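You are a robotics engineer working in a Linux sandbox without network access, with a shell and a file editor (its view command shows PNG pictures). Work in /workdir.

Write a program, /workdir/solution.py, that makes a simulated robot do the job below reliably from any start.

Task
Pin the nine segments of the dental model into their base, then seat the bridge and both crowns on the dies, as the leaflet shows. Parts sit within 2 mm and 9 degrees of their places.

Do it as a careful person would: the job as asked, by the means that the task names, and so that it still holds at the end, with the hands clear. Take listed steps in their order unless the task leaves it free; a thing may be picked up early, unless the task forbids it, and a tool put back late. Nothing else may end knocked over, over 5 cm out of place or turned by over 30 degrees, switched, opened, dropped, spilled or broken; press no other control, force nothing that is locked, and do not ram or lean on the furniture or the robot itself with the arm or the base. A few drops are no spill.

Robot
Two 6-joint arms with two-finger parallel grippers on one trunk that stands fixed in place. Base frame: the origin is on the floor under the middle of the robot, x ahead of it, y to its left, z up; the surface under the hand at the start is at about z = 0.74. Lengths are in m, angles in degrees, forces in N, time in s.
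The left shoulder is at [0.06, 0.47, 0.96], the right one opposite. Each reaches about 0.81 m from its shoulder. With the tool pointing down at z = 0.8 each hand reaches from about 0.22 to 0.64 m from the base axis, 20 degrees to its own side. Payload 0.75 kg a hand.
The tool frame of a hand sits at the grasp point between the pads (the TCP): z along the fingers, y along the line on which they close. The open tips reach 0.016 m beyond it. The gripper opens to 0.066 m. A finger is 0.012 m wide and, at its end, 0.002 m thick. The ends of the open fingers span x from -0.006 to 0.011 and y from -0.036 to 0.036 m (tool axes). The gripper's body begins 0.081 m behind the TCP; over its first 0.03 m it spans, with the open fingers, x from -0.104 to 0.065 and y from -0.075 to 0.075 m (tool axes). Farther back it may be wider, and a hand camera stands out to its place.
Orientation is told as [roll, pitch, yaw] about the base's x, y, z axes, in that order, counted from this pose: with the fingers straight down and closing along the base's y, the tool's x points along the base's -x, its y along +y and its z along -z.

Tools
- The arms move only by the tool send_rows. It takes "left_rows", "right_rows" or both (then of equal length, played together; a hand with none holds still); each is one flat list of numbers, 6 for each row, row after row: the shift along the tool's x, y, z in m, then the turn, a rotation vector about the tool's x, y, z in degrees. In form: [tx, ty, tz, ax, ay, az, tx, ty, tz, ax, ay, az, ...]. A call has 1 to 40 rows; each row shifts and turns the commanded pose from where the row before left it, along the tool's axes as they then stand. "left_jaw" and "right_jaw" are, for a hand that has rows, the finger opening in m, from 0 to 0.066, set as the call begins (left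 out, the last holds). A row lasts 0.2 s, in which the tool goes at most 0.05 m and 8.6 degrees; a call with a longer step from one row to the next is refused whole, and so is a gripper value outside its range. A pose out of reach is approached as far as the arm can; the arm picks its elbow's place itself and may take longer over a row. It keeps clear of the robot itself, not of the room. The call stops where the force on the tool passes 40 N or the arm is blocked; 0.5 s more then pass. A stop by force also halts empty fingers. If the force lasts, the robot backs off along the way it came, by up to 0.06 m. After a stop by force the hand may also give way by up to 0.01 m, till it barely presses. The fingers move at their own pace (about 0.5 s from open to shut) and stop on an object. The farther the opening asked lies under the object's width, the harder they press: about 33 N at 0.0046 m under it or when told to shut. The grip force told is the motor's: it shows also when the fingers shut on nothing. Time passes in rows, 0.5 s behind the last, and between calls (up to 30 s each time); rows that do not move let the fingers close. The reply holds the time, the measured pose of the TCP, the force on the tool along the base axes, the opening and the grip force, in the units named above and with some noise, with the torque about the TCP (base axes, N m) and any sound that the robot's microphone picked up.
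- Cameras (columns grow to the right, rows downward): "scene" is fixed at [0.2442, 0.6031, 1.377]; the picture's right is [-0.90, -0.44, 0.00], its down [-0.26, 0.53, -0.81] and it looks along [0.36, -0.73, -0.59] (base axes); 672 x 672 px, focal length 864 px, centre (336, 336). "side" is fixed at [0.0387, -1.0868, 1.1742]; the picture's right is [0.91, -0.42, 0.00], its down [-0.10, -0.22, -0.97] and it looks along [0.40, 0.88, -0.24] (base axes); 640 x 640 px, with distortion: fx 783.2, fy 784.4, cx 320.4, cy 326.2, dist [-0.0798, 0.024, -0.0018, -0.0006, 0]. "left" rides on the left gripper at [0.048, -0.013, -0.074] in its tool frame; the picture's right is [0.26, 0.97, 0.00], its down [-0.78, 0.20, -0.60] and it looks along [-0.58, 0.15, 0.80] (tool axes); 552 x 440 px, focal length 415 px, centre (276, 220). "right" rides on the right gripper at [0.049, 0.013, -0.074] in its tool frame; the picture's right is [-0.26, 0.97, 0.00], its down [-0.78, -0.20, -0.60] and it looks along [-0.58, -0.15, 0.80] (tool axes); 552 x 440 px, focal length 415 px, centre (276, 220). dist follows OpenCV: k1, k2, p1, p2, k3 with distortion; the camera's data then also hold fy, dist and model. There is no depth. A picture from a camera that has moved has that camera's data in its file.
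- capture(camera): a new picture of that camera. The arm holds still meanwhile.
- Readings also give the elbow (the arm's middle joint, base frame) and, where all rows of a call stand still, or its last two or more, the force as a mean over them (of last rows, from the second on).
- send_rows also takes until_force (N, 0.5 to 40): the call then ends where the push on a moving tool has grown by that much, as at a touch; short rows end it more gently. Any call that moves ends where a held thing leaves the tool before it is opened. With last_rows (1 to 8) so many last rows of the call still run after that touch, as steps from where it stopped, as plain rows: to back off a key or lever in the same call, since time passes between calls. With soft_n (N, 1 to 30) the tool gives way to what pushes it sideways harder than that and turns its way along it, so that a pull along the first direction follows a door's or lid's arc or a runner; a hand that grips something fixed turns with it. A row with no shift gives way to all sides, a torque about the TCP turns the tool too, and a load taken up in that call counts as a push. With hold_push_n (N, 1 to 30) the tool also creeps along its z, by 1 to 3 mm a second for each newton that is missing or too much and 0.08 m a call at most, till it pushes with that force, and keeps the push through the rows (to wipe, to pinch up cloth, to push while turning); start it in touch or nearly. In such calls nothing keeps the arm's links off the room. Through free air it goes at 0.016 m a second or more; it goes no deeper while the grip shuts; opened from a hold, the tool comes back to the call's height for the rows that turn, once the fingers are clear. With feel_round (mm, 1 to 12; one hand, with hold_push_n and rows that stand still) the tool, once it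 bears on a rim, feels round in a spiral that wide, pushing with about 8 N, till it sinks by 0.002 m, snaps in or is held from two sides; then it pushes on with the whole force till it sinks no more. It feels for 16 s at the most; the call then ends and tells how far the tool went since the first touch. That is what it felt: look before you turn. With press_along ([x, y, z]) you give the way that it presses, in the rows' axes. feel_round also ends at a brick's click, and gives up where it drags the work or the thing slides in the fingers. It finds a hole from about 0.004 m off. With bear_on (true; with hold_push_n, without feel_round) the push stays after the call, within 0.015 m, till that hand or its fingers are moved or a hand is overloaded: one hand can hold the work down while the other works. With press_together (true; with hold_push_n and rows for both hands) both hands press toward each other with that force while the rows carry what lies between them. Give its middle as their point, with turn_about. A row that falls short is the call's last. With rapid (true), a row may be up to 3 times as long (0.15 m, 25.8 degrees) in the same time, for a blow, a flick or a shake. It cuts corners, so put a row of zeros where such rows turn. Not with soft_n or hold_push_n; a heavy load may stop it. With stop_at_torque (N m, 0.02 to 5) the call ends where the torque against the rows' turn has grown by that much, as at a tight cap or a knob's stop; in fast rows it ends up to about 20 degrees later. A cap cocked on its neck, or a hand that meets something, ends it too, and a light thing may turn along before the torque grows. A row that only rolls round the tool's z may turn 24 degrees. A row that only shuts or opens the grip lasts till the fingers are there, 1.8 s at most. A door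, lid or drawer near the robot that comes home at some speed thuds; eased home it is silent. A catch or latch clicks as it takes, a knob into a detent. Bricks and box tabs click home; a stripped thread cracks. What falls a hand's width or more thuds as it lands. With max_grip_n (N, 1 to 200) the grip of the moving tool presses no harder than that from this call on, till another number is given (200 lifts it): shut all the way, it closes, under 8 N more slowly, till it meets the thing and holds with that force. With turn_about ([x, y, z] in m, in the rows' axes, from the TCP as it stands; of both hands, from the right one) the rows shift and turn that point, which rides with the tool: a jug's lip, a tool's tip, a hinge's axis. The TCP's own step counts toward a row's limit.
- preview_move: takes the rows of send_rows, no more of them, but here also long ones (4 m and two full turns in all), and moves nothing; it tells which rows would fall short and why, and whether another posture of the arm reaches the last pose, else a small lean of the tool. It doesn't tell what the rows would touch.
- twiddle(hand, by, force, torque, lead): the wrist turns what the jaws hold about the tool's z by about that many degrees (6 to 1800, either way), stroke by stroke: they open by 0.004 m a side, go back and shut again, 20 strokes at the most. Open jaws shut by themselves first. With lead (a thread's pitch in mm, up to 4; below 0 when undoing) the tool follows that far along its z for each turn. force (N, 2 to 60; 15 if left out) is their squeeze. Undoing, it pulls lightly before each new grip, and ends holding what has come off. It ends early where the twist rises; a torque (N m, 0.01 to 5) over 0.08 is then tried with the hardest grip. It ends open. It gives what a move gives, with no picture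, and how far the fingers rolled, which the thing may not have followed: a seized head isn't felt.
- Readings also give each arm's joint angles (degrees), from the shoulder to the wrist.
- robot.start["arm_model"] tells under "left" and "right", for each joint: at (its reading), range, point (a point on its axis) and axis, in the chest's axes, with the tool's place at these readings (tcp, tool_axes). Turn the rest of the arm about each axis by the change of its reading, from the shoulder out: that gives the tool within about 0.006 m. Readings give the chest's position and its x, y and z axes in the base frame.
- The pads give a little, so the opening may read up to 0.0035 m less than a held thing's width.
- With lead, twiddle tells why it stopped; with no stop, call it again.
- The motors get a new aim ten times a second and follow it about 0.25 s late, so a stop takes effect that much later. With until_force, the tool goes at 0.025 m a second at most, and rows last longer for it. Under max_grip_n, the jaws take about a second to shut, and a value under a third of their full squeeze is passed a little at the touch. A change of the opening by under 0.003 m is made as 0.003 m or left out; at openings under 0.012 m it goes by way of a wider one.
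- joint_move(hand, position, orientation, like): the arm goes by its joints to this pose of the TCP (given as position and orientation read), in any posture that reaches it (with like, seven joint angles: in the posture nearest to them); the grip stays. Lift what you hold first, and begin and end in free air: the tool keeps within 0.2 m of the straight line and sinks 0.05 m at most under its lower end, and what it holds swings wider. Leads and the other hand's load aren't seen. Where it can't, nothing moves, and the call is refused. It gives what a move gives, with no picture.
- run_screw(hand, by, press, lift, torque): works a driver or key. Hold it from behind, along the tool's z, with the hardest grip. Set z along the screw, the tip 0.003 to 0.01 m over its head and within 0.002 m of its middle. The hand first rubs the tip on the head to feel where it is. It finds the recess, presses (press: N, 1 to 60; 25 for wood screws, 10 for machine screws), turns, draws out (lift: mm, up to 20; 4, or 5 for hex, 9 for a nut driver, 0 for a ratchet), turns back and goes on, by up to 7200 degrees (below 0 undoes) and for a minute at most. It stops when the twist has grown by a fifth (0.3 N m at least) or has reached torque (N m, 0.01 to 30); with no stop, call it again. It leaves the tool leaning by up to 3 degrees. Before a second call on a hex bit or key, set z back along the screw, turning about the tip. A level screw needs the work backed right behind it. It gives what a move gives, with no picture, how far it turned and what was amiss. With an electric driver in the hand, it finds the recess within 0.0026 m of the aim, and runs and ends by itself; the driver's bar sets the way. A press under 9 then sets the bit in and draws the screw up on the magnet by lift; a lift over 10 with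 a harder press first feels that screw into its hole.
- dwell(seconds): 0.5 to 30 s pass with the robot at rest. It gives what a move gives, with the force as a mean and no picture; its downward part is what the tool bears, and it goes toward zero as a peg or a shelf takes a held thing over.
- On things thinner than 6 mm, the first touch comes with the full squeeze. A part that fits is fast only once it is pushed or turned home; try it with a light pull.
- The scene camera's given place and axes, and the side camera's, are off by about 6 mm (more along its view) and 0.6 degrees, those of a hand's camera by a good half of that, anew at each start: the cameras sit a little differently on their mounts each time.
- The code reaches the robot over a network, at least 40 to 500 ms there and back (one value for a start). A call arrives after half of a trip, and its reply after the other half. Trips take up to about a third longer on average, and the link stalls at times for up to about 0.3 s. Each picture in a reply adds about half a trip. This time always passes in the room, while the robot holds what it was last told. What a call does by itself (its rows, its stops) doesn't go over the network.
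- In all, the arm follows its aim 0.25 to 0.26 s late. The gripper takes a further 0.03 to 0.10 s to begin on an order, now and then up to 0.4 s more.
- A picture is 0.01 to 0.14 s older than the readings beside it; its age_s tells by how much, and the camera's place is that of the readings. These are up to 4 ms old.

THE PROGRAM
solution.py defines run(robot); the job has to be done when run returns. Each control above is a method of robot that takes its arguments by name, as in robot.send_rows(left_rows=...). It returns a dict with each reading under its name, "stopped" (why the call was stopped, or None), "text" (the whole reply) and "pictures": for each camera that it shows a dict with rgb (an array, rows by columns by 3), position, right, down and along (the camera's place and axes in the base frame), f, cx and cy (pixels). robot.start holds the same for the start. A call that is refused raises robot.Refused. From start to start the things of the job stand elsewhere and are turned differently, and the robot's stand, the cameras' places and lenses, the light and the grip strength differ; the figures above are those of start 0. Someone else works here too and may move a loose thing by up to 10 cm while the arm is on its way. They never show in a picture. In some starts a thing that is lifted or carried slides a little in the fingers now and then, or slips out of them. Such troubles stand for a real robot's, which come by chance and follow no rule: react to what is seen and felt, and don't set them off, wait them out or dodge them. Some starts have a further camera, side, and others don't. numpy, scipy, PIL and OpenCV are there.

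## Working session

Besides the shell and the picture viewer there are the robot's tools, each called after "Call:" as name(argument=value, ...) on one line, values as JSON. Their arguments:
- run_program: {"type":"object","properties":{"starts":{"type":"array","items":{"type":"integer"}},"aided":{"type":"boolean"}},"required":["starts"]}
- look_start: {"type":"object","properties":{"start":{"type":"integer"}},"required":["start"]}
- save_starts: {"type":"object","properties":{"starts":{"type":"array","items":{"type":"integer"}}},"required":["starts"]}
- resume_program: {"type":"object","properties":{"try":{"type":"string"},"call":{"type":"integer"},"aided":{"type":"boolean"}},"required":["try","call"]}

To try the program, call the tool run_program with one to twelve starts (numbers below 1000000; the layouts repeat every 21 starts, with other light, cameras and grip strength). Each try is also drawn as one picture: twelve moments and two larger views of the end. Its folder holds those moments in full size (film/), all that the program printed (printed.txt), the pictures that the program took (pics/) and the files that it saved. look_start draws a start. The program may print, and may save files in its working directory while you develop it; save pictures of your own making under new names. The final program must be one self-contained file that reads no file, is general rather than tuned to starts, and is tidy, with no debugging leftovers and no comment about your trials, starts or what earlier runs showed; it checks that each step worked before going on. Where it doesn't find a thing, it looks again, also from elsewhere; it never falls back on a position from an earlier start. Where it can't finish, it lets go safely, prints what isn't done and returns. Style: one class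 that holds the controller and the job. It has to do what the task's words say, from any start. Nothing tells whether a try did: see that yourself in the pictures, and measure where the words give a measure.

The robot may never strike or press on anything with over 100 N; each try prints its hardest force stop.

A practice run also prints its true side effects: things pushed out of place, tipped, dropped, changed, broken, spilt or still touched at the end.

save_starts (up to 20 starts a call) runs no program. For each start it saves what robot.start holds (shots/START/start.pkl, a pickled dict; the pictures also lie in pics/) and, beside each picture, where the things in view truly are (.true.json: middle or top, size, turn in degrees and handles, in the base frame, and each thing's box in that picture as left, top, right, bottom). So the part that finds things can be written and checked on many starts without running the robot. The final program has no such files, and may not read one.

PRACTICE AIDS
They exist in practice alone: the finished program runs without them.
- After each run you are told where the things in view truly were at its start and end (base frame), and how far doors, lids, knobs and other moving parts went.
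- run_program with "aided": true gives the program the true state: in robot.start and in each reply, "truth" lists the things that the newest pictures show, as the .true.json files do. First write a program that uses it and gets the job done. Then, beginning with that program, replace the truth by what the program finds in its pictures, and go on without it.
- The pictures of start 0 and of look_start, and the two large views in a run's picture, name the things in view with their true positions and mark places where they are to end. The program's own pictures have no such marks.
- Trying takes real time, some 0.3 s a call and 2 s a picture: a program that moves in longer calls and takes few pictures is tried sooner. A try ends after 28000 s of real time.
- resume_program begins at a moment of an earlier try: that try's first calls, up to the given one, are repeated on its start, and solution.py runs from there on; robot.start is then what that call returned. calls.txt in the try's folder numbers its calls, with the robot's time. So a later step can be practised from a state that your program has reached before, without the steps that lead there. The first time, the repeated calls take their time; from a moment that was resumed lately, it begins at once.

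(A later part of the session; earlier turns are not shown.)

```bash
cd /workdir; sed -n 780,1130p job.py; cat wrap.py; cat lg.sh; cat solution.py
```

```text
        position = (tool[:3, 3] / 1e3).round(4).tolist()
        orientation = Rotation.from_matrix(tool[:3, :3] @ DOWN).as_euler('xyz', degrees=True).round(1).tolist()
        try:
            self.note(self.robot.joint_move(hand=hand, position=position, orientation=orientation,
                                            like=np.insert(np.degrees(joints), 2, 0).tolist()))
            self.command[hand] = tool_from(position, orientation)
        except self.robot.Refused:
            self.send(hand, self.rows_to(hand, tool, 10.))

    def move(self, hand, tool, free=True):
        """A short straight move by the joints, which ends more exactly than rows do. A shoulder that has to turn
        back first takes up its slack, so that all joints set off together. Free moves teach the arm's trail."""
        start, goal = self.joints[hand], self.joints_for(hand, tool)
        ways = np.clip((goal - start) / DECISIVE * 8, -1, 1)
        if ways[1] * self.leaning[hand] < -.5 and not free:
            self.command_joints(hand, self.lead(hand, start, ways * [.4, .75, 0, 0, 0, 0]))
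        self.command_joints(hand, self.lead(hand, goal, ways))
        self.leaning[hand] = ways[1]
        if free:
            self.learn_trail(hand, start, ways)

    def way_up(self, hand, tool, pivot, drift=(0, 0, 0)):
        """The tool's twist for each mm of a straight rise of the pivot, with just so much of a turn about it that
        no joint rests on the way, with or without the drift: a resting joint sticks, and the tool then strays."""
        turns = np.radians(.05) * np.array(list(product(range(-6, 7), repeat=3)))
        ways = np.c_[np.tile(UP, (len(turns), 1)), turns] @ adjoint(at(*pivot)).T
        rates = np.linalg.inv(forward(hand, self.joints_for(hand, tool))[1]).T / DECISIVE
        straight, drifting = ways @ rates, (ways + np.r_[drift, 0, 0, 0]) @ rates
        least = np.minimum(4 * np.abs(straight), 9 * np.sign(straight) * drifting).min(1)
        scores = least.clip(max=1.3) - 70 * np.linalg.norm(turns, axis=1)
        print('   way', least[scores.argmax()].round(2), np.degrees(turns[scores.argmax()]), straight[scores.argmax()] * 4)
        return adjoint(inverse(tool)) @ ways[scores.argmax()]

    def settle(self, hand, tool, way, within):
        """Comes down the way to a pose, again and again till the fingertips end there."""
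        for _ in range(5):
            self.move(hand, tool @ step(way * STROKE))
            self.move(hand, tool)
            if np.linalg.norm(put(self.world(hand), NIB) - put(tool, NIB)) < within:
                break

    def lift(self, hand, height):
        start = self.world(hand)
        self.move(hand, raised(start, 12), free=False)
        self.move(hand, raised(start, height), free=False)

    def send(self, hand, rows, opening=None, **options):
        if opening is not None:
            options[hand + '_jaw'] = opening / 1e3
        for first in range(0, len(rows), 40):
            self.note(self.robot.send_rows(**{hand + '_rows': np.ravel(rows[first:first + 40]).tolist()}, **options))
            if self.reply['stopped']:
                raise Trouble(f'the {hand} arm was stopped: {self.reply["stopped"]}')

    def set_jaws(self, hand, opening, rows=3, **options):
        self.send(hand, np.zeros((rows, 6)), opening, **options)

    def rows_to(self, hand, command, pace):
        """Rows that bring the commanded pose to a new one, the wrist in a straight line."""
        first, last = (place @ at(0, 0, -WRIST) for place in (self.command[hand], command))
        twist, distance = gap(first, last), np.linalg.norm(gap(self.command[hand], command)[:3])
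        count, rows = int(max(distance / pace, np.degrees(np.linalg.norm(twist[3:])) / 7)) + 1, []
        for i in range(count):
            row = gap(self.command[hand], first @ step(twist * (i + 1) / count) @ at(0, 0, WRIST))
            shift, turn = row[:3].round(1), np.degrees(row[3:]).round(2)
            self.command[hand] = self.command[hand] @ step(np.r_[shift, np.radians(turn)])
            rows.append(np.r_[shift / 1e3, turn])
        return rows + [np.zeros(6)]

    def glide(self, hand, *tools, opening=None):
        """Goes through the poses in rows."""
        rows, start = [], self.joints[hand]
        for tool in tools:
            goal = self.joints_for(hand, tool)
            ways = np.sign(goal - start)
            rows += self.rows_to(hand, forward(hand, self.lead(hand, goal, ways))[0], 35.)
            start, self.leaning[hand] = goal, ways[1]
        self.send(hand, rows, opening)

    def apart(self, hand, tools, other_tool):
        """The least room between the hands, truly and by their readings, which the robot's own guard goes by."""
        def read(side, tool):
            return forward(side, self.joints_for(side, tool))[0]
        room = np.inf
        for mine, other in ((tools, other_tool), ([read(hand, tool) for tool in tools], read(OTHER[hand], other_tool))):
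            body = [piece for tool in mine for piece in whole_hand(tool, 30)]
            room = min(room, clearance(body, cloud(whole_hand(other, 66), 6)))
        return room

    def travel(self, hand, tool, opening=None):
        """Goes to a pose over the top of everything on the bench; the other hand makes way if need be."""
        def high(place):
            return raised(place, max(0., CRUISE + self.hanging(hand) - put(place, NIB)[2]))
        start, other = self.world(hand), OTHER[hand]
        stops = [high(place) for place in (start, tool) if high(place)[2, 3] > place[2, 3] + 8]
        between = [high(start) @ step(gap(high(start), high(tool)) * share) for share in (.25, .5, .75, 1)]
        if clearance([piece for place in between + [tool] for piece in whole_hand(place, 66)],
                     cloud(whole_hand(self.world(other), 66), 6)) < 18:
            self.glide(other, raised(self.world(other), 25), self.lookout(other))
        self.glide(hand, *stops, tool, opening=opening)

    def hanging(self, hand):
        """How far a held part reaches below the fingers."""
        held = [(self.world(name), SHAPES[name]) for name in PARTS if self.parent.get(name) == hand]
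        return put(self.world(hand), NIB)[2] - cloud(held)[:, 2].min() - 6 if held else 0.

    # -------------------------------------------------------------------------------------------- planning

    def looking_at(self, hand, target, azimuth, tilt, distance, low=8.):
        """The tool pose that shows the target a little beyond the middle of the picture, clear of the fingers."""
        ahead = put(self.local[hand + ' camera'], distance * np.array([0, -np.sin(np.radians(low)), np.cos(np.radians(low))]))
        tools = [pose(rotation, target - rotation @ ahead) for rotation in (aimed(azimuth, lean) for lean in range(tilt, 46, 3))]
        return next((tool for tool in tools if reach_left(hand, tool) > 25), tools[-1])

    def strain(self, hand, tools):
        """A cost that rises toward the ends of the arm's reach and the wrist's straight posture."""
        cost = 0.
        for tool in tools:
            joints = solve_arm(hand, tool) if reach_left(hand, tool) > 3 else None
            if joints is None or joints[2] - self.offsets[hand][2] < np.radians(18):
                return np.inf
            cost = max(cost, 60 / reach_left(hand, tool) + max(0., 25 - np.degrees(joints[4])) / 4)
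        return cost

    def plan_grip(self, name):
        """The best way to hold a part for both taking and setting it."""
        part, hand = PARTS[name], PARTS[name].hand
        source, seat = self.world(name), self.world('base') @ part.seat
        options = []
        for azimuth, tilt in product(range(0, 360, 5), range(25, 51, 5)):
            rotation = aimed(azimuth, tilt)
            for hold in part.holds:
                grip = pose(rotation, hold - rotation @ NIB)
                if min(reach_left(hand, place @ grip) for place in (source, seat)) < 3:
                    break
                cost = self.strain(hand, [raised(place @ grip, z) for place in (source, seat) for z in (0, 55)])
                options.append((cost + abs(tilt - 32) / 12 + np.hypot(*hold[:2]) / 10, grip))
        points = cloud(self.things(without=[name]), 2)
        best = SimpleNamespace(cost=np.inf)
        for cost, grip in sorted(options, key=lambda option: option[0]):
            if cost >= best.cost:
                break
            middle, width, skew = pinch(part.shape.points, grip)
            cost += max(skew, pinch(part.shape.points, raised(grip, -.7))[2], 8) / 4
            if cost >= best.cost or width < 2:
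                continue
            grip = grip @ at(0, middle, 0)
            wide, release = width + 15, release_height(seat @ grip, width, points)
            cost += max(release - 1, 0) * 6 / part.depth
            if (cost < best.cost and overlap(fingers(source @ grip, wide), points, .5) < 0
                    and all(overlap([(place @ grip, PALM)], points, 6) < 0 for place in (source, seat))):
                best = SimpleNamespace(cost=cost, grip=grip, width=width, wide=wide, release=release, skew=skew)
        if best.cost == np.inf:
            raise Trouble(f'there is no way to hold the {name}')
        return best

    def plan_watch(self, name, tool):
        """A pose for the free hand from which it sees the part go into its seat."""
        part, hand = PARTS[name], OTHER[PARTS[name].hand]
        seat = self.world('base') @ part.seat
        target = put(seat, (0, 0, 8))
        points = cloud(self.things(), 6)
        first_sight = unit(put(tool @ self.local[part.hand + ' camera'], (0, 0, 0)) - target)
        marks = put(raised(seat, part.depth / 2), part.shape.points[part.shape.points[:, 2] >= 0][::25])
        screens = self.things() + whole_hand(raised(tool, part.depth / 2), 8) + [(raised(seat, part.depth / 2), part.shape)]
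        options = []
        for azimuth, tilt, distance in product(range(20, 81, 15), (5, 18, 30), (190, 230, 280)):
            watch = self.looking_at(hand, target, -SIDE[hand] * azimuth, tilt, distance)
            eye = put(watch @ self.local[hand + ' camera'], (0, 0, 0))
            options.append((distance / 100 + self.strain(hand, [watch]) / 4 + 4 * (unit(eye - target) @ first_sight) ** 2, watch, eye))
        best = np.inf, None
        for cost, watch, eye in sorted(options, key=lambda option: option[0]):
            if cost >= best[0]:
                break
            if (overlap(whole_hand(watch, 66), points, 18) < 0
                    and self.apart(part.hand, [tool, raised(tool, 45)], watch) > 28):
                cost += 4 * np.mean(cast(screens, eye, unit(marks - eye))[0][:, 0] != len(screens) - 1)
                best = min(best, (cost, watch), key=lambda option: option[0])
        if best[1] is None:
            raise Trouble(f'there is no place from which to watch the {name}')
        return best[1]

    # --------------------------------------------------------------------------------------------- the work

    def lookout(self, hand, number=0):
        """Poses high over a hand's side of the bench."""
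        x, y, azimuth = ((500, 210, -5), (520, 90, 25), (450, 300, -20), (600, 200, 15))[number]
        return self.looking_at(hand, np.array([x, y * SIDE[hand], BENCH]), -SIDE[hand] * azimuth, -5, 420, low=3)

    def find(self, name, hand=None, first=0):
        """Looks for a support from one lookout after another."""
        hand = hand or SUPPORTS[name].hand
        for number in np.roll(range(4), -first):
            self.travel(hand, self.lookout(hand, number), 66)
            if self.spot(name, self.capture(hand)):
                return
        raise Trouble(f'the {name} is not to be seen')

    def prepare(self):
        """Calibrates the hand cameras on the fingers and the arms on the base, and finds all things."""
        for hand in SIDE:
            self.command_joints(hand, self.lead(hand, self.joints_for(hand, self.lookout(hand)), np.zeros(6)))
            self.set_jaws(hand, 30)
            if not self.observe(hand, self.capture(hand)):
                raise Trouble(f'the {hand} camera does not show the fingers')
        self.find('base', first=1)
        for hand in ('right', 'left'):
            for azimuth, tilt, distance in ((35, 5, 260), (70, 25, 170), (20, 22, 170)):
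                self.travel(hand, self.looking_at(hand, self.world('base')[:3, 3], -SIDE[hand] * azimuth, tilt, distance), 66)
                self.observe('base', self.capture(hand))
            for name, support in SUPPORTS.items():
                if name != 'base' and support.hand == hand:
                    self.find(name)

    def look_at_part(self, name, hand):
        """Measures a standing part, and its support, with a hand's camera."""
        picture, support = self.capture(hand), self.parent[name]
        if not self.observe(support, picture) or self.shown([name], [picture]) < .4:
            raise Trouble(f'the {name} is not where it was')

    def take(self, name):
        """Picks a part from its support."""
        part, hand = PARTS[name], PARTS[name].hand
        plan = self.plan_grip(name)
        self.loosen(self.parent[name], spread((1.5, 1.5, 0), (0, 0, 1)))
        azimuth = np.degrees(np.arctan2(*(self.world(name) @ plan.grip)[1::-1, 2]))
        self.travel(hand, self.looking_at(hand, put(self.world(name), 10 * UP), azimuth, 12, 190), 60)
        self.look_at_part(name, hand)
        plan = self.plan_grip(name)
        self.glide(hand, *(raised(self.world(name) @ plan.grip, z) for z in (40, 16)), opening=plan.wide)
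        self.look_at_part(name, hand)
        way = self.way_up(hand, self.world(name) @ plan.grip, put(self.world(name) @ plan.grip, NIB))
        for _ in range(4):
            self.settle(hand, self.world(name) @ plan.grip, way, .75)
            self.look_at_part(name, hand)
            miss = put(inverse(self.world(name)) @ self.world(hand), NIB) - put(plan.grip, NIB)
            print('   grip miss', miss)
            if np.linalg.norm(miss * [1, 1, 1.3]) < .9:
                break
        self.set_jaws(hand, 0, rows=6, max_grip_n=25)
        print('   width', self.opening(hand), plan.width, plan.release)
        self.hand_over(name, hand)
        self.loosen(name, spread(.6, 1))
        self.slacken(name, 3)
        self.lift(hand, 30)
        if not self.follow(name, [self.capture(hand)]):
            raise Trouble(f'the {name} is not in the hand')

    def seat_of(self, name):
        return self.world('base') @ PARTS[name].seat

    def look_at_seat(self, name, degrees):
        """Measures a part and the base with both cameras. Returns the part's twist from its seat."""
        pictures = [self.capture(hand) for hand in (PARTS[name].hand, OTHER[PARTS[name].hand])]
        self.slacken(name, degrees)
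        for picture in pictures[::-1]:
            self.observe('base', picture)
        if not self.follow(name, pictures):
            raise Trouble(f'the {name} is not to be seen at its seat')
        twist = gap(self.seat_of(name), self.world(name))
        print('   at seat', twist[:3], np.degrees(twist[3:]))
        return twist

    def away(self, name):
        """The direction in which a segment's seat is free."""
        return self.seat_of(name)[:3, 0] * -np.sign(PARTS[name].seat[1, 3]) * (0 < len(self.done) < len(SEGMENTS))

    def tool_over_seat(self, name, height, aside=0.):
        """The tool pose that holds a part over its seat, so far away from the segment before it."""
        return at(*(height * UP + aside * self.away(name))) @ self.seat_of(name) @ inverse(self.local[name])

    def feet(self, name, tool):
        """Where a held part's pins or mouths are, in the axes of its seat, with the tool at this pose."""
        return put(inverse(self.seat_of(name)) @ tool @ self.local[name], PARTS[name].feet)

    def insert(self, name, nudge):
        """Measures the held part high over its seat and takes it down in one pass, with no joint turning back:
        to just over the holes, through their mouths, and on as far as the fingers have room. Tells whether it
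        is deep enough to be let go."""
        part, hand = PARTS[name], PARTS[name].hand
        mouth = put(self.seat_of(name), part.feet.mean(0) + part.depth * UP)
        way = self.way_up(hand, self.tool_over_seat(name, part.depth), mouth, DRIFT * self.away(name))

        def on_way(height):
            tool = self.tool_over_seat(name, part.depth - 1, .1 + DRIFT * max(height - HOVER, 0))
            return at(*nudge) @ tool @ step(way * (height + 1))

        def stray():
            now = self.feet(name, self.world(hand))
            height = now[0, 2] - self.feet(name, on_way(0))[0, 2]
            return (now - self.feet(name, on_way(height))) * [1, 1, 0], height

        self.settle(hand, on_way(14), way, .9)
        self.look_at_seat(name, .5)
        self.move(hand, on_way(HOVER))
        self.look_at_seat(name, 1.5)
        misses, height = stray()
        print('   stray', misses[:, :2].ravel(), height, 'nudge', nudge)
        if np.linalg.norm(misses, axis=1).max() > 1.3:
            return False
        through = self.seat_of(name)[:3, :3] @ misses.mean(0) * -np.clip(1 / max(height, .1), .3, .9)
        self.move(hand, at(*through) @ on_way(min(-2.4, height - 3.5)), free=False)
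        twist = self.look_at_seat(name, 2)
        print('   feet', (self.feet(name, self.world(hand)) - part.feet).ravel())
        if twist[2] > part.depth - .9:
            return False
        room = release_height(self.tool_over_seat(name, 0), self.opening(hand) + PAD_GIVE, cloud(self.things(), 2))
        lowest = np.clip(room, .2 * part.depth, .5 * part.depth)
        print('   room', room)
        if twist[2] > lowest + 1:
            nudge = np.zeros(3)
            self.move(hand, on_way(min(lowest, twist[2] - 3) - part.depth), free=False)
            twist = self.look_at_seat(name, 2)
        return twist[2] < .63 * part.depth and np.degrees(np.linalg.norm(twist[3:])) < 10

    def set_down(self, name):
        part, hand = PARTS[name], PARTS[name].hand
        self.travel(OTHER[hand], self.plan_watch(name, self.tool_over_seat(name, 0)), 66)
        self.travel(hand, self.tool_over_seat(name, part.depth + 26, 3))
        for attempt in range(8):
            self.look_at_seat(name, 3)
            if self.insert(name, .5 * (attempt > 2) * np.array([np.cos(2.4 * attempt), np.sin(2.4 * attempt), 0])):
                break
            height = gap(self.seat_of(name), self.world(name))[2]
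            if height < part.depth - 2:
                self.move(hand, raised(self.world(hand), part.depth + 2 - height), free=False)
            self.move(hand, at(*(18 * UP + 3 * self.away(name))) @ self.world(hand), free=False)
        else:
            raise Trouble(f'the {name} does not go in')
        self.set_jaws(hand, loosened(self.opening(hand) + PAD_GIVE))
        self.assume(name, 'base', part.seat, spread((.5, .5, 2), 2))
        self.lift(hand, 30)
        self.set_jaws(hand, 40)
        twist = self.look_at_seat(name, 1)
        print('   SEATED', name, twist[:3], np.degrees(twist[3:]))
        self.assume(name, 'base', part.seat, spread(.2, .7))
        self.done.append(name)

    def run(self):
        self.prepare()
        for name in PARTS:
            self.take(name)
            self.set_down(name)


def run(robot):
    DentalJob(robot).run()
"""dev wrapper: logs, dumps of every observe, checkpoints"""
import traceback,shutil
from dv import *
class Proxy:
    def __init__(s,robot): s.r=robot; s.n=0; s.start=robot.start; s.Refused=robot.Refused; s.log=[]
    def __getattr__(s,k):
        def call(**kw):
            s.n+=1; r=getattr(s.r,k)(**kw); s.log.append((s.n,k,kw,{a:b for a,b in r.items() if a not in('pictures',)}))
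            odd={a:b for a,b in r.items() if b and not(a in('text','t','pictures','truth') or a.startswith(('left','right','chest')))}
            if odd: print('  !!',s.n,k,str(odd)[:200])
            return r
        return call
def state(j): return pickle.dumps({k:({a:b for a,b in v.items() if a not in('pictures','arm_model','truth')} if k=='reply' else v) for k,v in j.__dict__.items() if k!='robot'})
class Dev(DentalJob):
    quiet=False
    def capture(s,hand):
        p=super().capture(hand); p.n=s.robot.n; p.all_marks=[]; os.makedirs('obs',exist_ok=True)
        pickle.dump(dict(rgb=p.image.astype(np.uint8),f=p.focal,cx=p.centre[0]+.5,cy=p.centre[1]+.5),open('obs/p%03d.pkl'%p.n,'wb')); return p
    def shown(s,names,P):
        tot=0
        for p in P:
            o=s.outline(p,names); tot+=o.weights.sum()
            if len(o.points) and getattr(s,'inside',0): p.all_marks.append((o,*find_edges(p,o.pixels,o.normals,o.tints,2))); np.save('obs/c%03d.npy'%p.n,np.median(o.pixels,0))
        r=super().shown(names,P); s.share=r,tot
        if not getattr(s,'inside',0): print('   shown',names[0].split()[0],'%.2f/%d'%s.share)
        return r
    def move(s,hand,tool,free=True):
        super().move(hand,tool,free); e=put(s.world(hand),NIB)-put(tool,NIB); print('    m%d'%s.robot.n,hand[0],e.round(1),'%.1f'%np.degrees(np.linalg.norm(gap(tool,s.world(hand))[3:])))
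    def observe(s,name,*P,**kw):
        os.makedirs('obs',exist_ok=True); s.k=getattr(s,'k',0)+1; st=state(s); t=time.process_time()
        cam=P[0].camera; A=inverse(s.world(cam))@s.world(name); s.inside=1; r=super().observe(name,*P,**kw); s.inside=0; e=gap(A,inverse(s.world(cam))@s.world(name))
        pickle.dump((st,name,[(p.n,p.hand) for p in P],kw),open('obs/%03d.pkl'%s.k,'wb'))
        for p in P:
            p.all_marks=p.all_marks[-2:]; cv2.imwrite('obs/d%03d.jpg'%p.n,draw(p),[1,85])
        print('  o%d c%s %s %s%.2f/%d'%(s.k,'+'.join(str(p.n)+p.hand[0] for p in P),name.split()[0],'' if r else 'FAIL ',*s.share),e[:3].round(1),np.degrees(e[3:]).round(1),'%.1fs'%(time.process_time()-t),file=s.out,flush=True)
        return r
    def checkpoint(s,tag):
        open('ck_%s.pkl'%tag,'wb').write(state(s)); print('==',tag,'call',s.robot.n,'t',s.reply['t'])
    def take(s,name,*a,**kw):
        s.checkpoint(name.split()[0]); return super().take(name,*a,**kw)
    @property
    def out(s): return sys.stdout
def go(robot,cls=Dev,resume=None,main=None):
    R=Proxy(robot); shutil.copy('/workdir/job.py','job_used.py')
    if resume:
        j=cls.__new__(cls); j.__dict__.update(pickle.load(open(resume[0],'rb'))); j.robot=R; R.n=resume[1]
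    else: j=cls(R)
    real=sys.stdout; sys.stdout=open('full.txt','w',1)
    try: (main or cls.run)(j)
    except Exception: traceback.print_exc(file=sys.stdout)
    sys.stdout=real; pickle.dump(R.log,open('calls.pkl','wb')); open('ck_end.pkl','wb').write(state(j))
    print(''.join(open('full.txt').readlines()[-3:])[-400:])
def load(run,k):
    st,name,P,kw=pickle.load(open(glob.glob(f'/workdir/runs/{run}*/obs/{k:03d}.pkl')[0],'rb')); j=DentalJob.__new__(DentalJob); j.__dict__.update(pickle.loads(st))
    return j,name,[picture(pickle.load(open(glob.glob(f'/workdir/runs/{run}*/obs/p{n:03d}.pkl')[0],'rb')),h) for n,h in P]
#!/bin/bash
# lg.sh run part [part2]: compact log of a part
awk -v p="== $2" 'index($0,"== ")==1{on=index($0,p)==1} on' runs/$1*/full.txt | grep -v "^  File\|^    [a-z~^]\+[ .(_~^]" | sed -E 's/ +/ /g; s/ [0-9.]+s$//; s/\[ /[/g; s/ \]/]/g' | awk '/^ m[0-9]/{printf "%s;",$0;m=1;next} {if(m)print "";m=0;print}'
import sys; sys.path.insert(0,'/workdir')
from wrap import *
def run(robot): go(robot)
```

Call:
run_program(starts=[5,2,7], aided=true)

```text
start 5: the program ran to its end; ended at 474 s after 433 calls; force stops 0; side effects: dm pair is still touched; picture: runs/024_start5/film.png
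truly, at the start (base frame, m): front teeth segment middle [0.399, 0.18, 0.768], turned -53.0 degrees; canine segment middle [0.425, 0.142, 0.768], turned -53.0 degrees; premolar segment middle [0.378, -0.136, 0.768], turned -81.0 degrees; blue die middle [0.396, -0.244, 0.767], turned -81.0 degrees; green die middle [0.445, 0.114, 0.767], turned -53.0 degrees; purple die middle [0.384, -0.171, 0.767], turned -81.0 degrees; bare ridge segment middle [0.401, -0.277, 0.763], turned -81.0 degrees; red die middle [0.367, 0.217, 0.767], turned -53.0 degrees; back molar segment middle [0.39, -0.207, 0.767], turned -81.0 degrees; gold crown middle [0.533, -0.115, 0.75], turned -124.0 degrees; white crown middle [0.483, -0.19, 0.75], turned -124.0 degrees; silver bridge middle [0.508, -0.153, 0.75], turned -34.0 degrees; die stand middle [0.406, 0.166, 0.751], turned -53.0 degrees; die stand middle [0.39, -0.207, 0.751], turned -81.0 degrees; mixing tile middle [0.508, -0.153, 0.743], turned -124.0 degrees
truly, at the end (base frame, m): front teeth segment middle [0.517, -0.033, 0.79], turned -75.0 degrees; canine segment middle [0.523, -0.015, 0.79], turned -143.0 degrees; premolar segment middle [0.534, -0.005, 0.824], turned -156.0 degrees; blue die middle [0.396, -0.244, 0.767], turned -80.0 degrees; green die middle [0.445, 0.114, 0.767], turned -53.0 degrees; purple die middle [0.53, -0.05, 0.789], turned -27.0 degrees; bare ridge segment middle [0.401, -0.277, 0.763], turned -80.0 degrees; red die middle [0.367, 0.217, 0.767], turned -53.0 degrees; back molar segment middle [0.39, -0.207, 0.767], turned -80.0 degrees; gold crown middle [0.533, -0.115, 0.75], turned -124.0 degrees; white crown middle [0.483, -0.19, 0.75], turned -124.0 degrees; silver bridge middle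 [0.508, -0.153, 0.75], turned -34.0 degrees; die stand middle [0.406, 0.166, 0.751], turned -53.0 degrees; mixing tile middle [0.508, -0.153, 0.743], turned -124.0 degrees; leaflet middle [0.774, -0.03, 0.873], turned -82.0 degrees; die stand middle [0.39, -0.207, 0.751], turned -80.0 degrees
  File "/workdir/job.py", line 1108, in set_down
    raise Trouble(f'the {name} does not go in')
job.Trouble: the premolar segment does not go in

start 2: the program ran to its end; ended at 128 s after 149 calls; force stops 0; side effects: dm front is still touched; picture: runs/024_start2/film.png
truly, at the start (base frame, m): front teeth segment middle [0.546, 0.183, 0.768], turned -96.0 degrees; canine segment middle [0.538, 0.137, 0.768], turned -96.0 degrees; premolar segment middle [0.444, -0.173, 0.768], turned -86.0 degrees; blue die middle [0.452, -0.282, 0.767], turned -86.0 degrees; green die middle [0.534, 0.103, 0.767], turned -96.0 degrees; purple die middle [0.446, -0.209, 0.767], turned -86.0 degrees; bare ridge segment middle [0.454, -0.316, 0.763], turned -86.0 degrees; red die middle [0.548, 0.232, 0.767], turned -96.0 degrees; back molar segment middle [0.449, -0.245, 0.767], turned -86.0 degrees; gold crown middle [0.544, -0.187, 0.75], turned -98.0 degrees; white crown middle [0.533, -0.276, 0.75], turned -98.0 degrees; silver bridge middle [0.539, -0.232, 0.75], turned -8.0 degrees; die stand middle [0.541, 0.167, 0.751], turned -96.0 degrees; die stand middle [0.449, -0.244, 0.751], turned -86.0 degrees; mixing tile middle [0.539, -0.232, 0.743], turned -98.0 degrees; leaflet middle [0.71, 0.125, 0.873], turned -91.0 degrees
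truly, at the end (base frame, m): front teeth segment middle [0.519, -0.036, 0.823], turned -76.0 degrees; canine segment middle [0.537, 0.137, 0.768], turned -96.0 degrees; premolar segment middle [0.444, -0.173, 0.768], turned -86.0 degrees; blue die middle [0.452, -0.282, 0.767], turned -86.0 degrees; green die middle [0.534, 0.103, 0.767], turned -96.0 degrees; purple die middle [0.446, -0.209, 0.767], turned -86.0 degrees; bare ridge segment middle [0.454, -0.316, 0.763], turned -86.0 degrees; red die middle [0.548, 0.232, 0.767], turned -96.0 degrees; back molar segment middle [0.449, -0.245, 0.767], turned -86.0 degrees; gold crown middle [0.544, -0.187, 0.75], turned -98.0 degrees; white crown middle [0.533, -0.276, 0.75], turned -98.0 degrees; silver bridge middle [0.539, -0.232, 0.75], turned -8.0 degrees; die stand middle [0.449, -0.244, 0.751], turned -86.0 degrees; mixing tile middle [0.539, -0.232, 0.743], turned -98.0 degrees; die stand middle [0.541, 0.167, 0.751], turned -96.0 degrees; leaflet middle [0.71, 0.125, 0.873], turned -91.0 degrees
  File "/workdir/job.py", line 1108, in set_down
    raise Trouble(f'the {name} does not go in')
job.Trouble: the front teeth segment does not go in

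start 7: the program ran to its end; ended at 172 s after 162 calls; force stops 0; side effects: dm front is still touched; picture: runs/024_start7/film.png
truly, at the start (base frame, m): front teeth segment middle [0.42, 0.182, 0.768], turned -96.0 degrees; canine segment middle [0.412, 0.136, 0.768], turned -96.0 degrees; premolar segment middle [0.5, -0.164, 0.768], turned -110.0 degrees; blue die middle [0.462, -0.267, 0.767], turned -110.0 degrees; green die middle [0.409, 0.102, 0.767], turned -96.0 degrees; purple die middle [0.487, -0.198, 0.767], turned -110.0 degrees; bare ridge segment middle [0.45, -0.298, 0.763], turned -110.0 degrees; red die middle [0.422, 0.231, 0.767], turned -96.0 degrees; back molar segment middle [0.475, -0.231, 0.767], turned -110.0 degrees; gold crown middle [0.584, -0.209, 0.75], turned -85.0 degrees; white crown middle [0.592, -0.299, 0.75], turned -85.0 degrees; silver bridge middle [0.589, -0.254, 0.75], turned 5.0 degrees; die stand middle [0.416, 0.166, 0.751], turned -96.0 degrees; die stand middle [0.475, -0.231, 0.751], turned -110.0 degrees; mixing tile middle [0.588, -0.254, 0.743], turned -85.0 degrees; leaflet middle [0.747, 0.112, 0.873], turned -108.0 degrees
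truly, at the end (base frame, m): front teeth segment middle [0.517, -0.036, 0.821], turned -75.0 degrees; canine segment middle [0.412, 0.136, 0.768], turned -96.0 degrees; premolar segment middle [0.5, -0.164, 0.768], turned -110.0 degrees; blue die middle [0.462, -0.267, 0.767], turned -110.0 degrees; green die middle [0.409, 0.102, 0.767], turned -96.0 degrees; purple die middle [0.487, -0.198, 0.767], turned -110.0 degrees; bare ridge segment middle [0.45, -0.298, 0.763], turned -110.0 degrees; red die middle [0.422, 0.231, 0.767], turned -96.0 degrees; back molar segment middle [0.475, -0.231, 0.767], turned -110.0 degrees; gold crown middle [0.584, -0.209, 0.75], turned -85.0 degrees; white crown middle [0.592, -0.299, 0.75], turned -85.0 degrees; silver bridge middle [0.589, -0.254, 0.75], turned 5.0 degrees; die stand middle [0.475, -0.231, 0.751], turned -110.0 degrees; mixing tile middle [0.588, -0.254, 0.743], turned -85.0 degrees; die stand middle [0.416, 0.166, 0.751], turned -96.0 degrees; leaflet middle [0.747, 0.112, 0.873], turned -108.0 degrees
  File "/workdir/job.py", line 1108, in set_down
    raise Trouble(f'the {name} does not go in')
job.Trouble: the front teeth segment does not go in
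```

```bash
cd /workdir; ./lg.sh 024_start2 front | head -90
```

```text
== front call 26 t 29.9
 o16 c28l left 0.95/574 [1.1 5.1 -1.4] [0.1 -0.1 0.1]
 shown front 0.94/136
 o17 c30l left 0.92/392 [0.2 0.1 -0.] [-0.3 0.1 0.3]
 shown front 0.87/174
 way 1.33 [0.2 -0.2 0.2] [1.48 -2.06 1.44 -1.33 -2.22 1.71]
 m31 l [-0.1 -0.1 -0.7] 0.4; m32 l [-0.9 0.8 -0.6] 0.5; m33 l [0.7 0.2 -0.3] 0.4; m34 l [-0.1 -0.2 0.8] 0.3; m35 l [0.3 -0. 0.3] 0.2; m36 l [0.1 0.3 0.] 0.1;
 o18 c37l left 0.83/401 [0.3 0.4 -0.4] [0.1 -0.2 -0.1]
 shown front 0.85/257
 grip miss [-0.08 0.55 0.48]
 width 5.0 6.485198481168615 0.0
 m40 l [0.4 -0.2 0.3] 0.2; m41 l [-1.5 0.1 -1.9] 0.6;
 o19 c42l front 0.81/212 [-0.5 -0.6 -0.2] [-0.4 -0. 1.3]
 o20 c46r base 0.93/299 [0.1 -2.2 -0.9] [-0.1 -0.2 -0.1]
 o21 c45l base FAIL 0.06/1 [0. 0. 0.] [0. 0. 0.]
 o22 c45l+46r front 0.86/296 [-0.1 -0.1 -0.] [0. -0.2 0.1]
 at seat [-0.12 -3.86 35.71] [-0.02 -0.63 -0.19]
 way 1.33 [-0.3 0.05 -0.15] [-1.33 -1.79 2.11 4.29 -1.43 -4.06]
 m47 l [0.8 0.7 -0.3] 0.5; m48 l [-2.4 0.1 -2.] 0.4; m49 l [-0.1 -0.2 -0.1] 0.4; m50 l [0.1 0.3 -0.4] 0.1;
 o23 c52r base 0.95/283 [-0.2 -0.1 -0.2] [-0. 0. 0.]
 o24 c51l base 0.89/17 [0.2 1.1 -0.] [0.2 -0.1 0.]
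 o25 c51l+52r front 0.92/289 [-0.1 -0.1 0.1] [0.1 0. 0.2]
 at seat [-0.1 0.78 25.34] [-1.91 -4.57 -2.53]
 m53 l [-0.4 -0.7 -0.2] 0.3;
 o26 c55r base 0.93/262 [0. -0. -0.1] [0. -0. -0.]
 o27 c54l base 1.00/41 [0.1 0.1 -0.3] [-0. 0.1 -0.1]
 o28 c54l+55r front 0.91/282 [0. -0. -0.] [0. -0.1 0.]
 at seat [0.94 0.05 13.] [-0.38 -0.93 -0.64]
 stray [1.16 0.04 1.14 -0.05] 1.8456714438839672 nudge [0. 0. 0.]
 m56 l [1.6 0.6 1.7] 0.1;
 o29 c58r base 0.93/262 [0. -0.1 -0.] [0. -0. -0.]
 o30 c57l base 1.00/52 [0. 0.1 -0.2] [-0.1 0. -0.1]
 o31 c57l+58r front 0.91/281 [-0. 0. -0.] [0.1 0.1 0.]
 at seat [-0.03 2.32 10.56] [0.24 0.51 0.38]
 feet [-0.15 2.28 10.68 -0.13 2.44 10.45]
 m60 l [0.2 -1.3 1.5] 0.3;
 o32 c62r base 0.92/293 [0.1 -0.1 0.1] [0. -0. -0.]
 o33 c61l base FAIL 0.09/4 [0. 0. 0.] [0. 0. 0.]
 o34 c61l+62r front 0.90/291 [0.1 0. -0.] [-0.1 -0.1 -0.]
 at seat [1.74 2.73 29.87] [0.3 0.28 0.08]
 way 1.33 [-0.3 0.05 -0.15] [-1.33 -1.79 2.12 4.2 -1.45 -3.97]
 m63 l [0.5 -0.4 -0.1] 0.2; m64 l [0.3 0.8 0.] 0.1;
 o35 c66r base 0.93/283 [0. 0. 0.] [0. -0. 0.]
 o36 c65l base 0.88/17 [-0.4 0.2 0.4] [-0.1 0.1 0.1]
 o37 c65l+66r front 0.94/285 [-0. -0.1 0.] [-0. -0.1 0.2]
 at seat [-1.09 1.59 24.98] [-1.76 -4.33 -2.57]
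 m67 l [-0. -1. 0.4] 0.2;
 o38 c69r base 0.93/261 [0. -0.1 -0.1] [-0. -0. -0.]
 o39 c68l base 1.00/42 [0.1 0.1 -0.3] [-0.1 0. -0.1]
 o40 c68l+69r front 0.91/282 [0. 0. -0.] [0.1 0.1 -0.]
 at seat [1.16 0.17 13.63] [-0.43 -0.81 -0.34]
 stray [1.33 0.07 1.34 0.15] 2.4968067964883236 nudge [-0. 0. 0.]
 m71 l [0.1 -0.8 0.9] 0.3;
 o41 c73r base 0.94/296 [-0. -0. -0.] [-0. -0. 0.]
 o42 c72l base FAIL 0.20/5 [0. 0. 0.] [0. 0. 0.]
 o43 c72l+73r front 0.92/290 [0.1 0. -0.1] [-0. -0.1 0.1]
 at seat [2.16 0.66 32.5] [-0.3 -0.83 -0.58]
 way 1.33 [-0.3 0.05 -0.15] [-1.33 -1.8 2.13 4.16 -1.45 -3.93]
 m74 l [0.4 0.4 -0.4] 0.2; m75 l [0.2 0.5 -0.2] 0.2;
 o44 c77r base 0.92/283 [-0. 0.1 0.] [0. -0. 0.]
 o45 c76l base 0.77/16 [-0.5 0. 0.1] [0. 0. -0.]
 o46 c76l+77r front 0.94/283 [-0. -0. 0.1] [0. -0. 0.1]
 at seat [-0.44 1.42 24.8] [-2.04 -4.35 -2.31]
 m78 l [-0.3 -0.6 0.1] 0.3;
 o47 c80r base 0.90/261 [0. -0. -0.] [-0. -0. 0.]
 o48 c79l base 0.99/42 [0.3 0.2 -0.1] [-0.1 0. -0.2]
 o49 c79l+80r front 0.94/277 [0.1 -0. -0.1] [-0. -0.1 0.1]
 at seat [1.03 -0.16 13.33] [-0.52 -0.61 -0.35]
 stray [1.16 -0.26 1.18 -0.2] 2.230382184763691 nudge [0. -0. 0.]
 m81 l [1.5 0.4 1.8] 0.3;
 o50 c83r base 0.91/261 [0. -0. -0.] [0. 0. -0.]
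 o51 c82l base 1.00/49 [0. -0.4 -0.1] [-0.1 0. -0.1]
 o52 c82l+83r front 0.93/276 [-0. 0. -0.] [0. 0.1 -0.1]
 at seat [0.3 2.43 10.54] [0.42 0.3 0.08]
 feet [0.24 2.5 10.64 0.25 2.52 10.49]
 m85 l [0.7 -0.8 1.6] 0.3;
 o53 c87r base 0.92/293 [-0. -0. -0.1] [-0. 0. 0.]
 o54 c86l base 0.51/10 [-0.3 -0.4 0.1] [-0.1 0. -0.]
 o55 c86l+87r front 0.92/288 [0.1 0. -0.1] [-0. -0.1 -0.1]
 at seat [1.72 3.86 29.89] [0.82 0.08 -0.11]
 way 1.33 [-0.3 0.05 -0.15] [-1.33 -1.81 2.14 4.13 -1.45 -3.9]
 m88 l [0.2 -0.6 0.1] 0.2; m89 l [0.3 0.2 -1.1] 0.3; m90 l [-0.2 -1. 0.8] 0.2; m91 l [-0.2 -0.1 0.7] 0.2;
 o56 c93r base 0.88/284 [0. 0. 0.] [0. -0. 0.]
 o57 c92l base 0.89/17 [-0. 0.3 0.2] [0. -0. 0.]
 o58 c92l+93r front 0.94/282 [0. -0. -0.] [0.1 -0.1 0.1]
 at seat [-0.09 0.99 25.97] [-2.06 -4.32 -2.49]
 m94 l [0.2 -0.3 0.] 0.3;
 o59 c96r base 0.90/262 [0. -0. -0.1] [-0. 0. 0.]
 o60 c95l base 0.99/44 [0.3 0.1 -0.4] [-0.1 0. -0.2]
 o61 c95l+96r front 0.94/274 [0. 0. -0.] [0. -0. 0.]
```

```bash
cd /workdir; for p in front canine purple premolar; do ./lg.sh 024_start5 $p | grep -v "^ o[0-9]* .* base \|shown" | sed -E 's/^ o[0-9]+ c[0-9lr+]+ [a-z]+ //' | grep -v "^0\.[89]" | grep "==\|stray\|feet\|SEATED\|width\|FAIL\|room\|!!" | cut -c1-110; done
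```

```text
== front call 26 t 36.8
 width 5.5 6.609071513379131 0.0
 stray [0.17 -0.74 0.17 -0.67] 1.7413165135642572 nudge [0. 0. 0.]
 feet [0.16 2.01 10.72 0.19 2.25 10.5]
 stray [0.76 0.44 0.77 0.47] 1.8316619071447686 nudge [-0. 0. 0.]
 feet [-0.31 1.97 10.74 -0.29 2.14 10.5]
 stray [0.2 0.1 0.21 0.13] 1.4873438224289774 nudge [0. -0. 0.]
 feet [-0.22 1.8 10.71 -0.2 1.93 10.55]
 stray [0.13 0.69 0.13 0.77] 1.1911868201532503 nudge [0.3 0.4 0.]
 feet [-0.84 2.35 10.65 -0.8 2.65 10.39]
 stray [0.27 -0.28 0.28 -0.22] 1.9802618540623769 nudge [-0.49 -0.09 0.]
 feet [0.46 1.69 10.79 0.49 1.93 10.62]
 stray [0.73 0.37 0.74 0.52] 1.9197701687832716 nudge [0.42 -0.27 0.]
 feet [0.5 2.77 10.64 0.53 3.03 10.39]
 stray [0.34 -0.58 0.36 -0.46] 1.1537647774669981 nudge [-0.13 0.48 0.]
 feet [-0.68 2.5 10.69 -0.63 2.92 10.32]
 stray [0.48 0.64 0.49 0.91] 1.630029129016675 nudge [-0.23 -0.44 0.]
 feet [-0.42 0.72 9.42 -0.4 0.95 9.25]
 room 0.0
 SEATED front teeth segment [0.24 -0.04 -0.07] [-0.8 -0.15 -0.45]
== canine call 178 t 194.3
 width 4.7 7.365452875768728 7.534258686091216
 stray [-0.66 -0.09 -0.69 -0.08] 1.5472025994236702 nudge [0. 0. 0.]
 feet [0.79 0.36 8.17 0.84 0.37 8.13]
 room 7.3507019421448785
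 SEATED canine segment [-0.08 0.02 -0.24] [-0.63 0.72 -0.53]
== purple call 227 t 252.5
 width 2.2 3.7295539840962153 4.142963824332252
 stray [0.32 0.36 0.28 0.39] 1.9736201044551098 nudge [0. 0. 0.]
 feet [1.56 0.43 10.4 1.55 0.47 10.27]
 stray [-0.28 0.52 -0.3 0.52] 2.2796977234344453 nudge [-0. 0. 0.]
 feet [0.05 -0.03 9.13 0.11 -0.02 9.1]
 room 4.111042040578794
 stray [0.09 0.17 0.09 0.18] 2.433884238993251 nudge [0. -0. 0.]
 feet [0.25 0.57 9.38 0.28 0.57 9.38]
 room 4.327393120893278
 SEATED purple die [0.58 0.05 -0.51] [-0.09 -1.16 1.72]
== premolar call 299 t 332.2
 width 7.3 8.935989348164682 0.0
 stray [-0.23 -0.62 -0.21 -0.55] 1.7391082379798473 nudge [0. 0. 0.]
 feet [-1.4 0.25 10.64 -1.39 0.24 10.62]
 stray [0.51 -0.7 0.5 -0.65] 2.0479918194948894 nudge [-0. 0. 0.]
 feet [-1.13 0.44 10.56 -1.14 0.49 10.59]
 stray [-0.76 -0.75 -0.73 -0.78] 3.484481699290358 nudge [0. -0. 0.]
 feet [-0.95 0.96 10.72 -0.97 0.99 10.76]
 stray [0.37 -1.7 0.39 -1.68] 2.6925022075093157 nudge [0.3 0.4 0.]
 stray [-0.34 -1.38 -0.34 -1.29] 2.1290738165835776 nudge [-0.49 -0.09 0.]
 stray [-0.41 -1.61 -0.41 -1.57] 2.0086042599566802 nudge [0.42 -0.27 0.]
 stray [-0.32 -1.51 -0.29 -1.49] 2.4486460103487424 nudge [-0.13 0.48 0.]
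 stray [0.5 -1.38 0.51 -1.32] 2.997996595958128 nudge [-0.23 -0.44 0.]
```

```bash
cd /workdir; ./lg.sh 024_start7 front | grep "==\|stray\|feet\|SEATED\|width\|room\|!!\|way" | cut -c1-110; ./lg.sh 024_start2 front | grep "stray\|feet" | cut -c1-110; cat an8.py; cat dv.py
```

```text
== front call 26 t 36.1
 way 1.34 [0.05 -0.25 0.15] [1.34 -1.99 1.39 2.43 -1.67 -1.88]
 width 5.0 6.485198481168615 0.0
 way 1.29 [0.05 -0.3 0.1] [1.29 -1.72 1.89 -3.62 -1.5 3.08]
 stray [1.3 -0.7 1.29 -0.66] 2.33162081134423 nudge [0. 0. 0.]
 way 1.29 [0.05 -0.3 0.1] [1.29 -1.75 1.93 -3.51 -1.51 2.97]
 stray [0.45 -0.05 0.44 -0.1] 1.9025345697568916 nudge [-0. 0. 0.]
 feet [1.95 -1.57 10.76 1.94 -1.62 10.77]
 way 1.28 [0.05 -0.3 0.1] [1.28 -1.75 1.93 -3.52 -1.52 2.97]
 stray [1.12 -0.43 1.12 -0.27] 2.1695010485370947 nudge [0. -0. 0.]
 feet [1.4 -1.27 10.66 1.4 -1.21 10.64]
 way 1.28 [0.05 -0.3 0.1] [1.28 -1.77 1.94 -3.48 -1.53 2.94]
 stray [0.31 0.39 0.31 0.39] 2.3271289209133563 nudge [0.3 0.4 0.]
 feet [1.45 -0.83 10.78 1.45 -0.87 10.8]
 way 1.28 [0.05 -0.3 0.1] [1.28 -1.77 1.95 -3.47 -1.53 2.92]
 stray [1.23 -0.63 1.22 -0.53] 3.2110179727583663 nudge [-0.49 -0.09 0.]
 way 1.28 [0.05 -0.3 0.1] [1.28 -1.77 1.96 -3.45 -1.53 2.9]
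 stray [1.2 -0.29 1.2 -0.31] 2.4401884349442895 nudge [0.42 -0.27 0.]
 feet [2.33 -1.13 10.87 2.32 -1.2 10.94]
 way 1.28 [0.05 -0.3 0.1] [1.28 -1.79 1.97 -3.41 -1.55 2.86]
 stray [0.76 0.14 0.76 0.08] 2.2417639293350486 nudge [-0.13 0.48 0.]
 feet [1.27 -1.6 10.73 1.27 -1.65 10.72]
 way 1.28 [0.05 -0.3 0.1] [1.28 -1.78 1.96 -3.41 -1.55 2.86]
 stray [0.2 0.09 0.19 0.17] 1.9847274830238675 nudge [-0.23 -0.44 0.]
 feet [2.05 -1.86 10.78 2.05 -1.9 10.8]
 stray [1.16 0.04 1.14 -0.05] 1.8456714438839672 nudge [0. 0. 0.]
 feet [-0.15 2.28 10.68 -0.13 2.44 10.45]
 stray [1.33 0.07 1.34 0.15] 2.4968067964883236 nudge [-0. 0. 0.]
 stray [1.16 -0.26 1.18 -0.2] 2.230382184763691 nudge [0. -0. 0.]
 feet [0.24 2.5 10.64 0.25 2.52 10.49]
 stray [1.26 0.34 1.27 0.31] 2.1810248937944863 nudge [0.3 0.4 0.]
 stray [1.4 -0.16 1.42 0.] 2.199665156740293 nudge [-0.49 -0.09 0.]
 stray [1.54 0.32 1.53 0.26] 2.136953972196183 nudge [0.42 -0.27 0.]
 stray [0.78 0.41 0.8 0.59] 2.060637052168259 nudge [-0.13 0.48 0.]
 feet [0.12 2.17 10.68 0.13 2.14 10.57]
 stray [1.81 0.84 1.81 0.84] 1.920110107148389 nudge [-0.23 -0.44 0.]
from dv import *
def moves(run):
    L=pickle.load(open(glob.glob(f'runs/{run}*/calls.pkl')[0],'rb')); out=[]; prev=None; cmd={}
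    for n,k,kw,r in L:
        if k=='joint_move':
            h=kw['hand']; T=tool_from(kw['position'],kw['orientation']); c=solve_arm(h,T)
            if prev is not None and h in cmd: out.append(SimpleNamespace(n=n,k='j',h=h,q0=read_joints(prev,h),c0=solve_arm(h,cmd[h]),c=c,q=read_joints(r,h),dt=r['t']-prev['t'],r=r))
            cmd[h]=T
        if k=='send_rows':
            h='left' if 'left_rows' in kw else 'right'; T=cmd[h]; R=np.reshape(kw[h+'_rows'],(-1,6))
            for v in R: T=T@step(np.r_[v[:3]*1e3,np.radians(v[3:])])
            out.append(SimpleNamespace(n=n,k='r' if R.any() else 'z',h=h,q0=read_joints(prev,h),c0=solve_arm(h,cmd[h]),c=solve_arm(h,T),q=read_joints(r,h),dt=r['t']-prev['t'],r=r)); cmd[h]=T
        if 'left_position' in r: prev=r
    return out
if __name__=='__main__':
    D=np.degrees; np.set_printoptions(formatter={'float':'{:5.2f}'.format})
    for m in moves(sys.argv[1]):
        if int(sys.argv[2])<=m.n<=int(sys.argv[3]): print(m.n,m.k,m.h[0],'%.1f'%m.dt,'c-q0',D(m.c-m.q0),'c-q',D(m.c-m.q),'dz %.1f'%(forward(m.h,m.q)[0]-forward(m.h,m.q0)[0])[2,3])
import pickle,json,glob,time,sys,os
from job import *
np.set_printoptions(precision=2,suppress=True,linewidth=200)
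def truth(L): return {(('left stand' if t['centre'][1]>0 else 'right stand') if t['name']=='die stand' else 'tile' if t['name']=='mixing tile' else t['name']):t for t in L}
def things(n):
    t={}
    for f in glob.glob(f'/workdir/shots/{n}/pics/*.true.json'): t.update(truth(json.load(open(f))['things']))
    return t
def offline(n=0): return DentalJob(SimpleNamespace(start=pickle.load(open(f'/workdir/shots/{n}/start.pkl','rb'))))
def furnish(j,t):
    j.assume('base',None,at(540,-30,783.7),spread(1,1))
    for k in ('left stand','right stand','tile'): j.assume(k,None,at(t[k]['centre'][0]*1e3,t[k]['centre'][1]*1e3,SUPPORTS[k].top,t[k]['yaw']),spread(1,1))
    for k,p in PARTS.items(): j.assume(k,p.support,p.slot,spread(.2,.5))
def angles(T):
    z=T[:3,2]; return round(np.degrees(np.arctan2(z[1],z[0]))),round(np.degrees(np.arccos(-z[2])))
def show(T): return np.r_[T[:3,3],Rotation.from_matrix(T[:3,:3]).as_euler('xyz',degrees=True)]
def draw(p,k=2):
    im=cv2.resize(p.image[...,::-1].astype(np.uint8),None,fx=k,fy=k,interpolation=cv2.INTER_CUBIC)
    for o,m,f in getattr(p,'all_marks',[]) or ([p.marks] if hasattr(p,'marks') else []):
        for (u,v),ok in zip(o.pixels,f&(np.abs(m)<1)): cv2.circle(im,(int(((u+.5)*k-.5)*8),int(((v+.5)*k-.5)*8)),5,(0,255,0) if ok else (0,0,255),-1,cv2.LINE_AA,3)
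    return im
def picture(shot,hand): return SimpleNamespace(hand=hand,camera=hand+' camera',image=shot['rgb'].astype(np.float32),focal=shot['f'],centre=np.array([shot['cx'],shot['cy']])-.5,size=np.array(shot['rgb'].shape[1::-1]))
```

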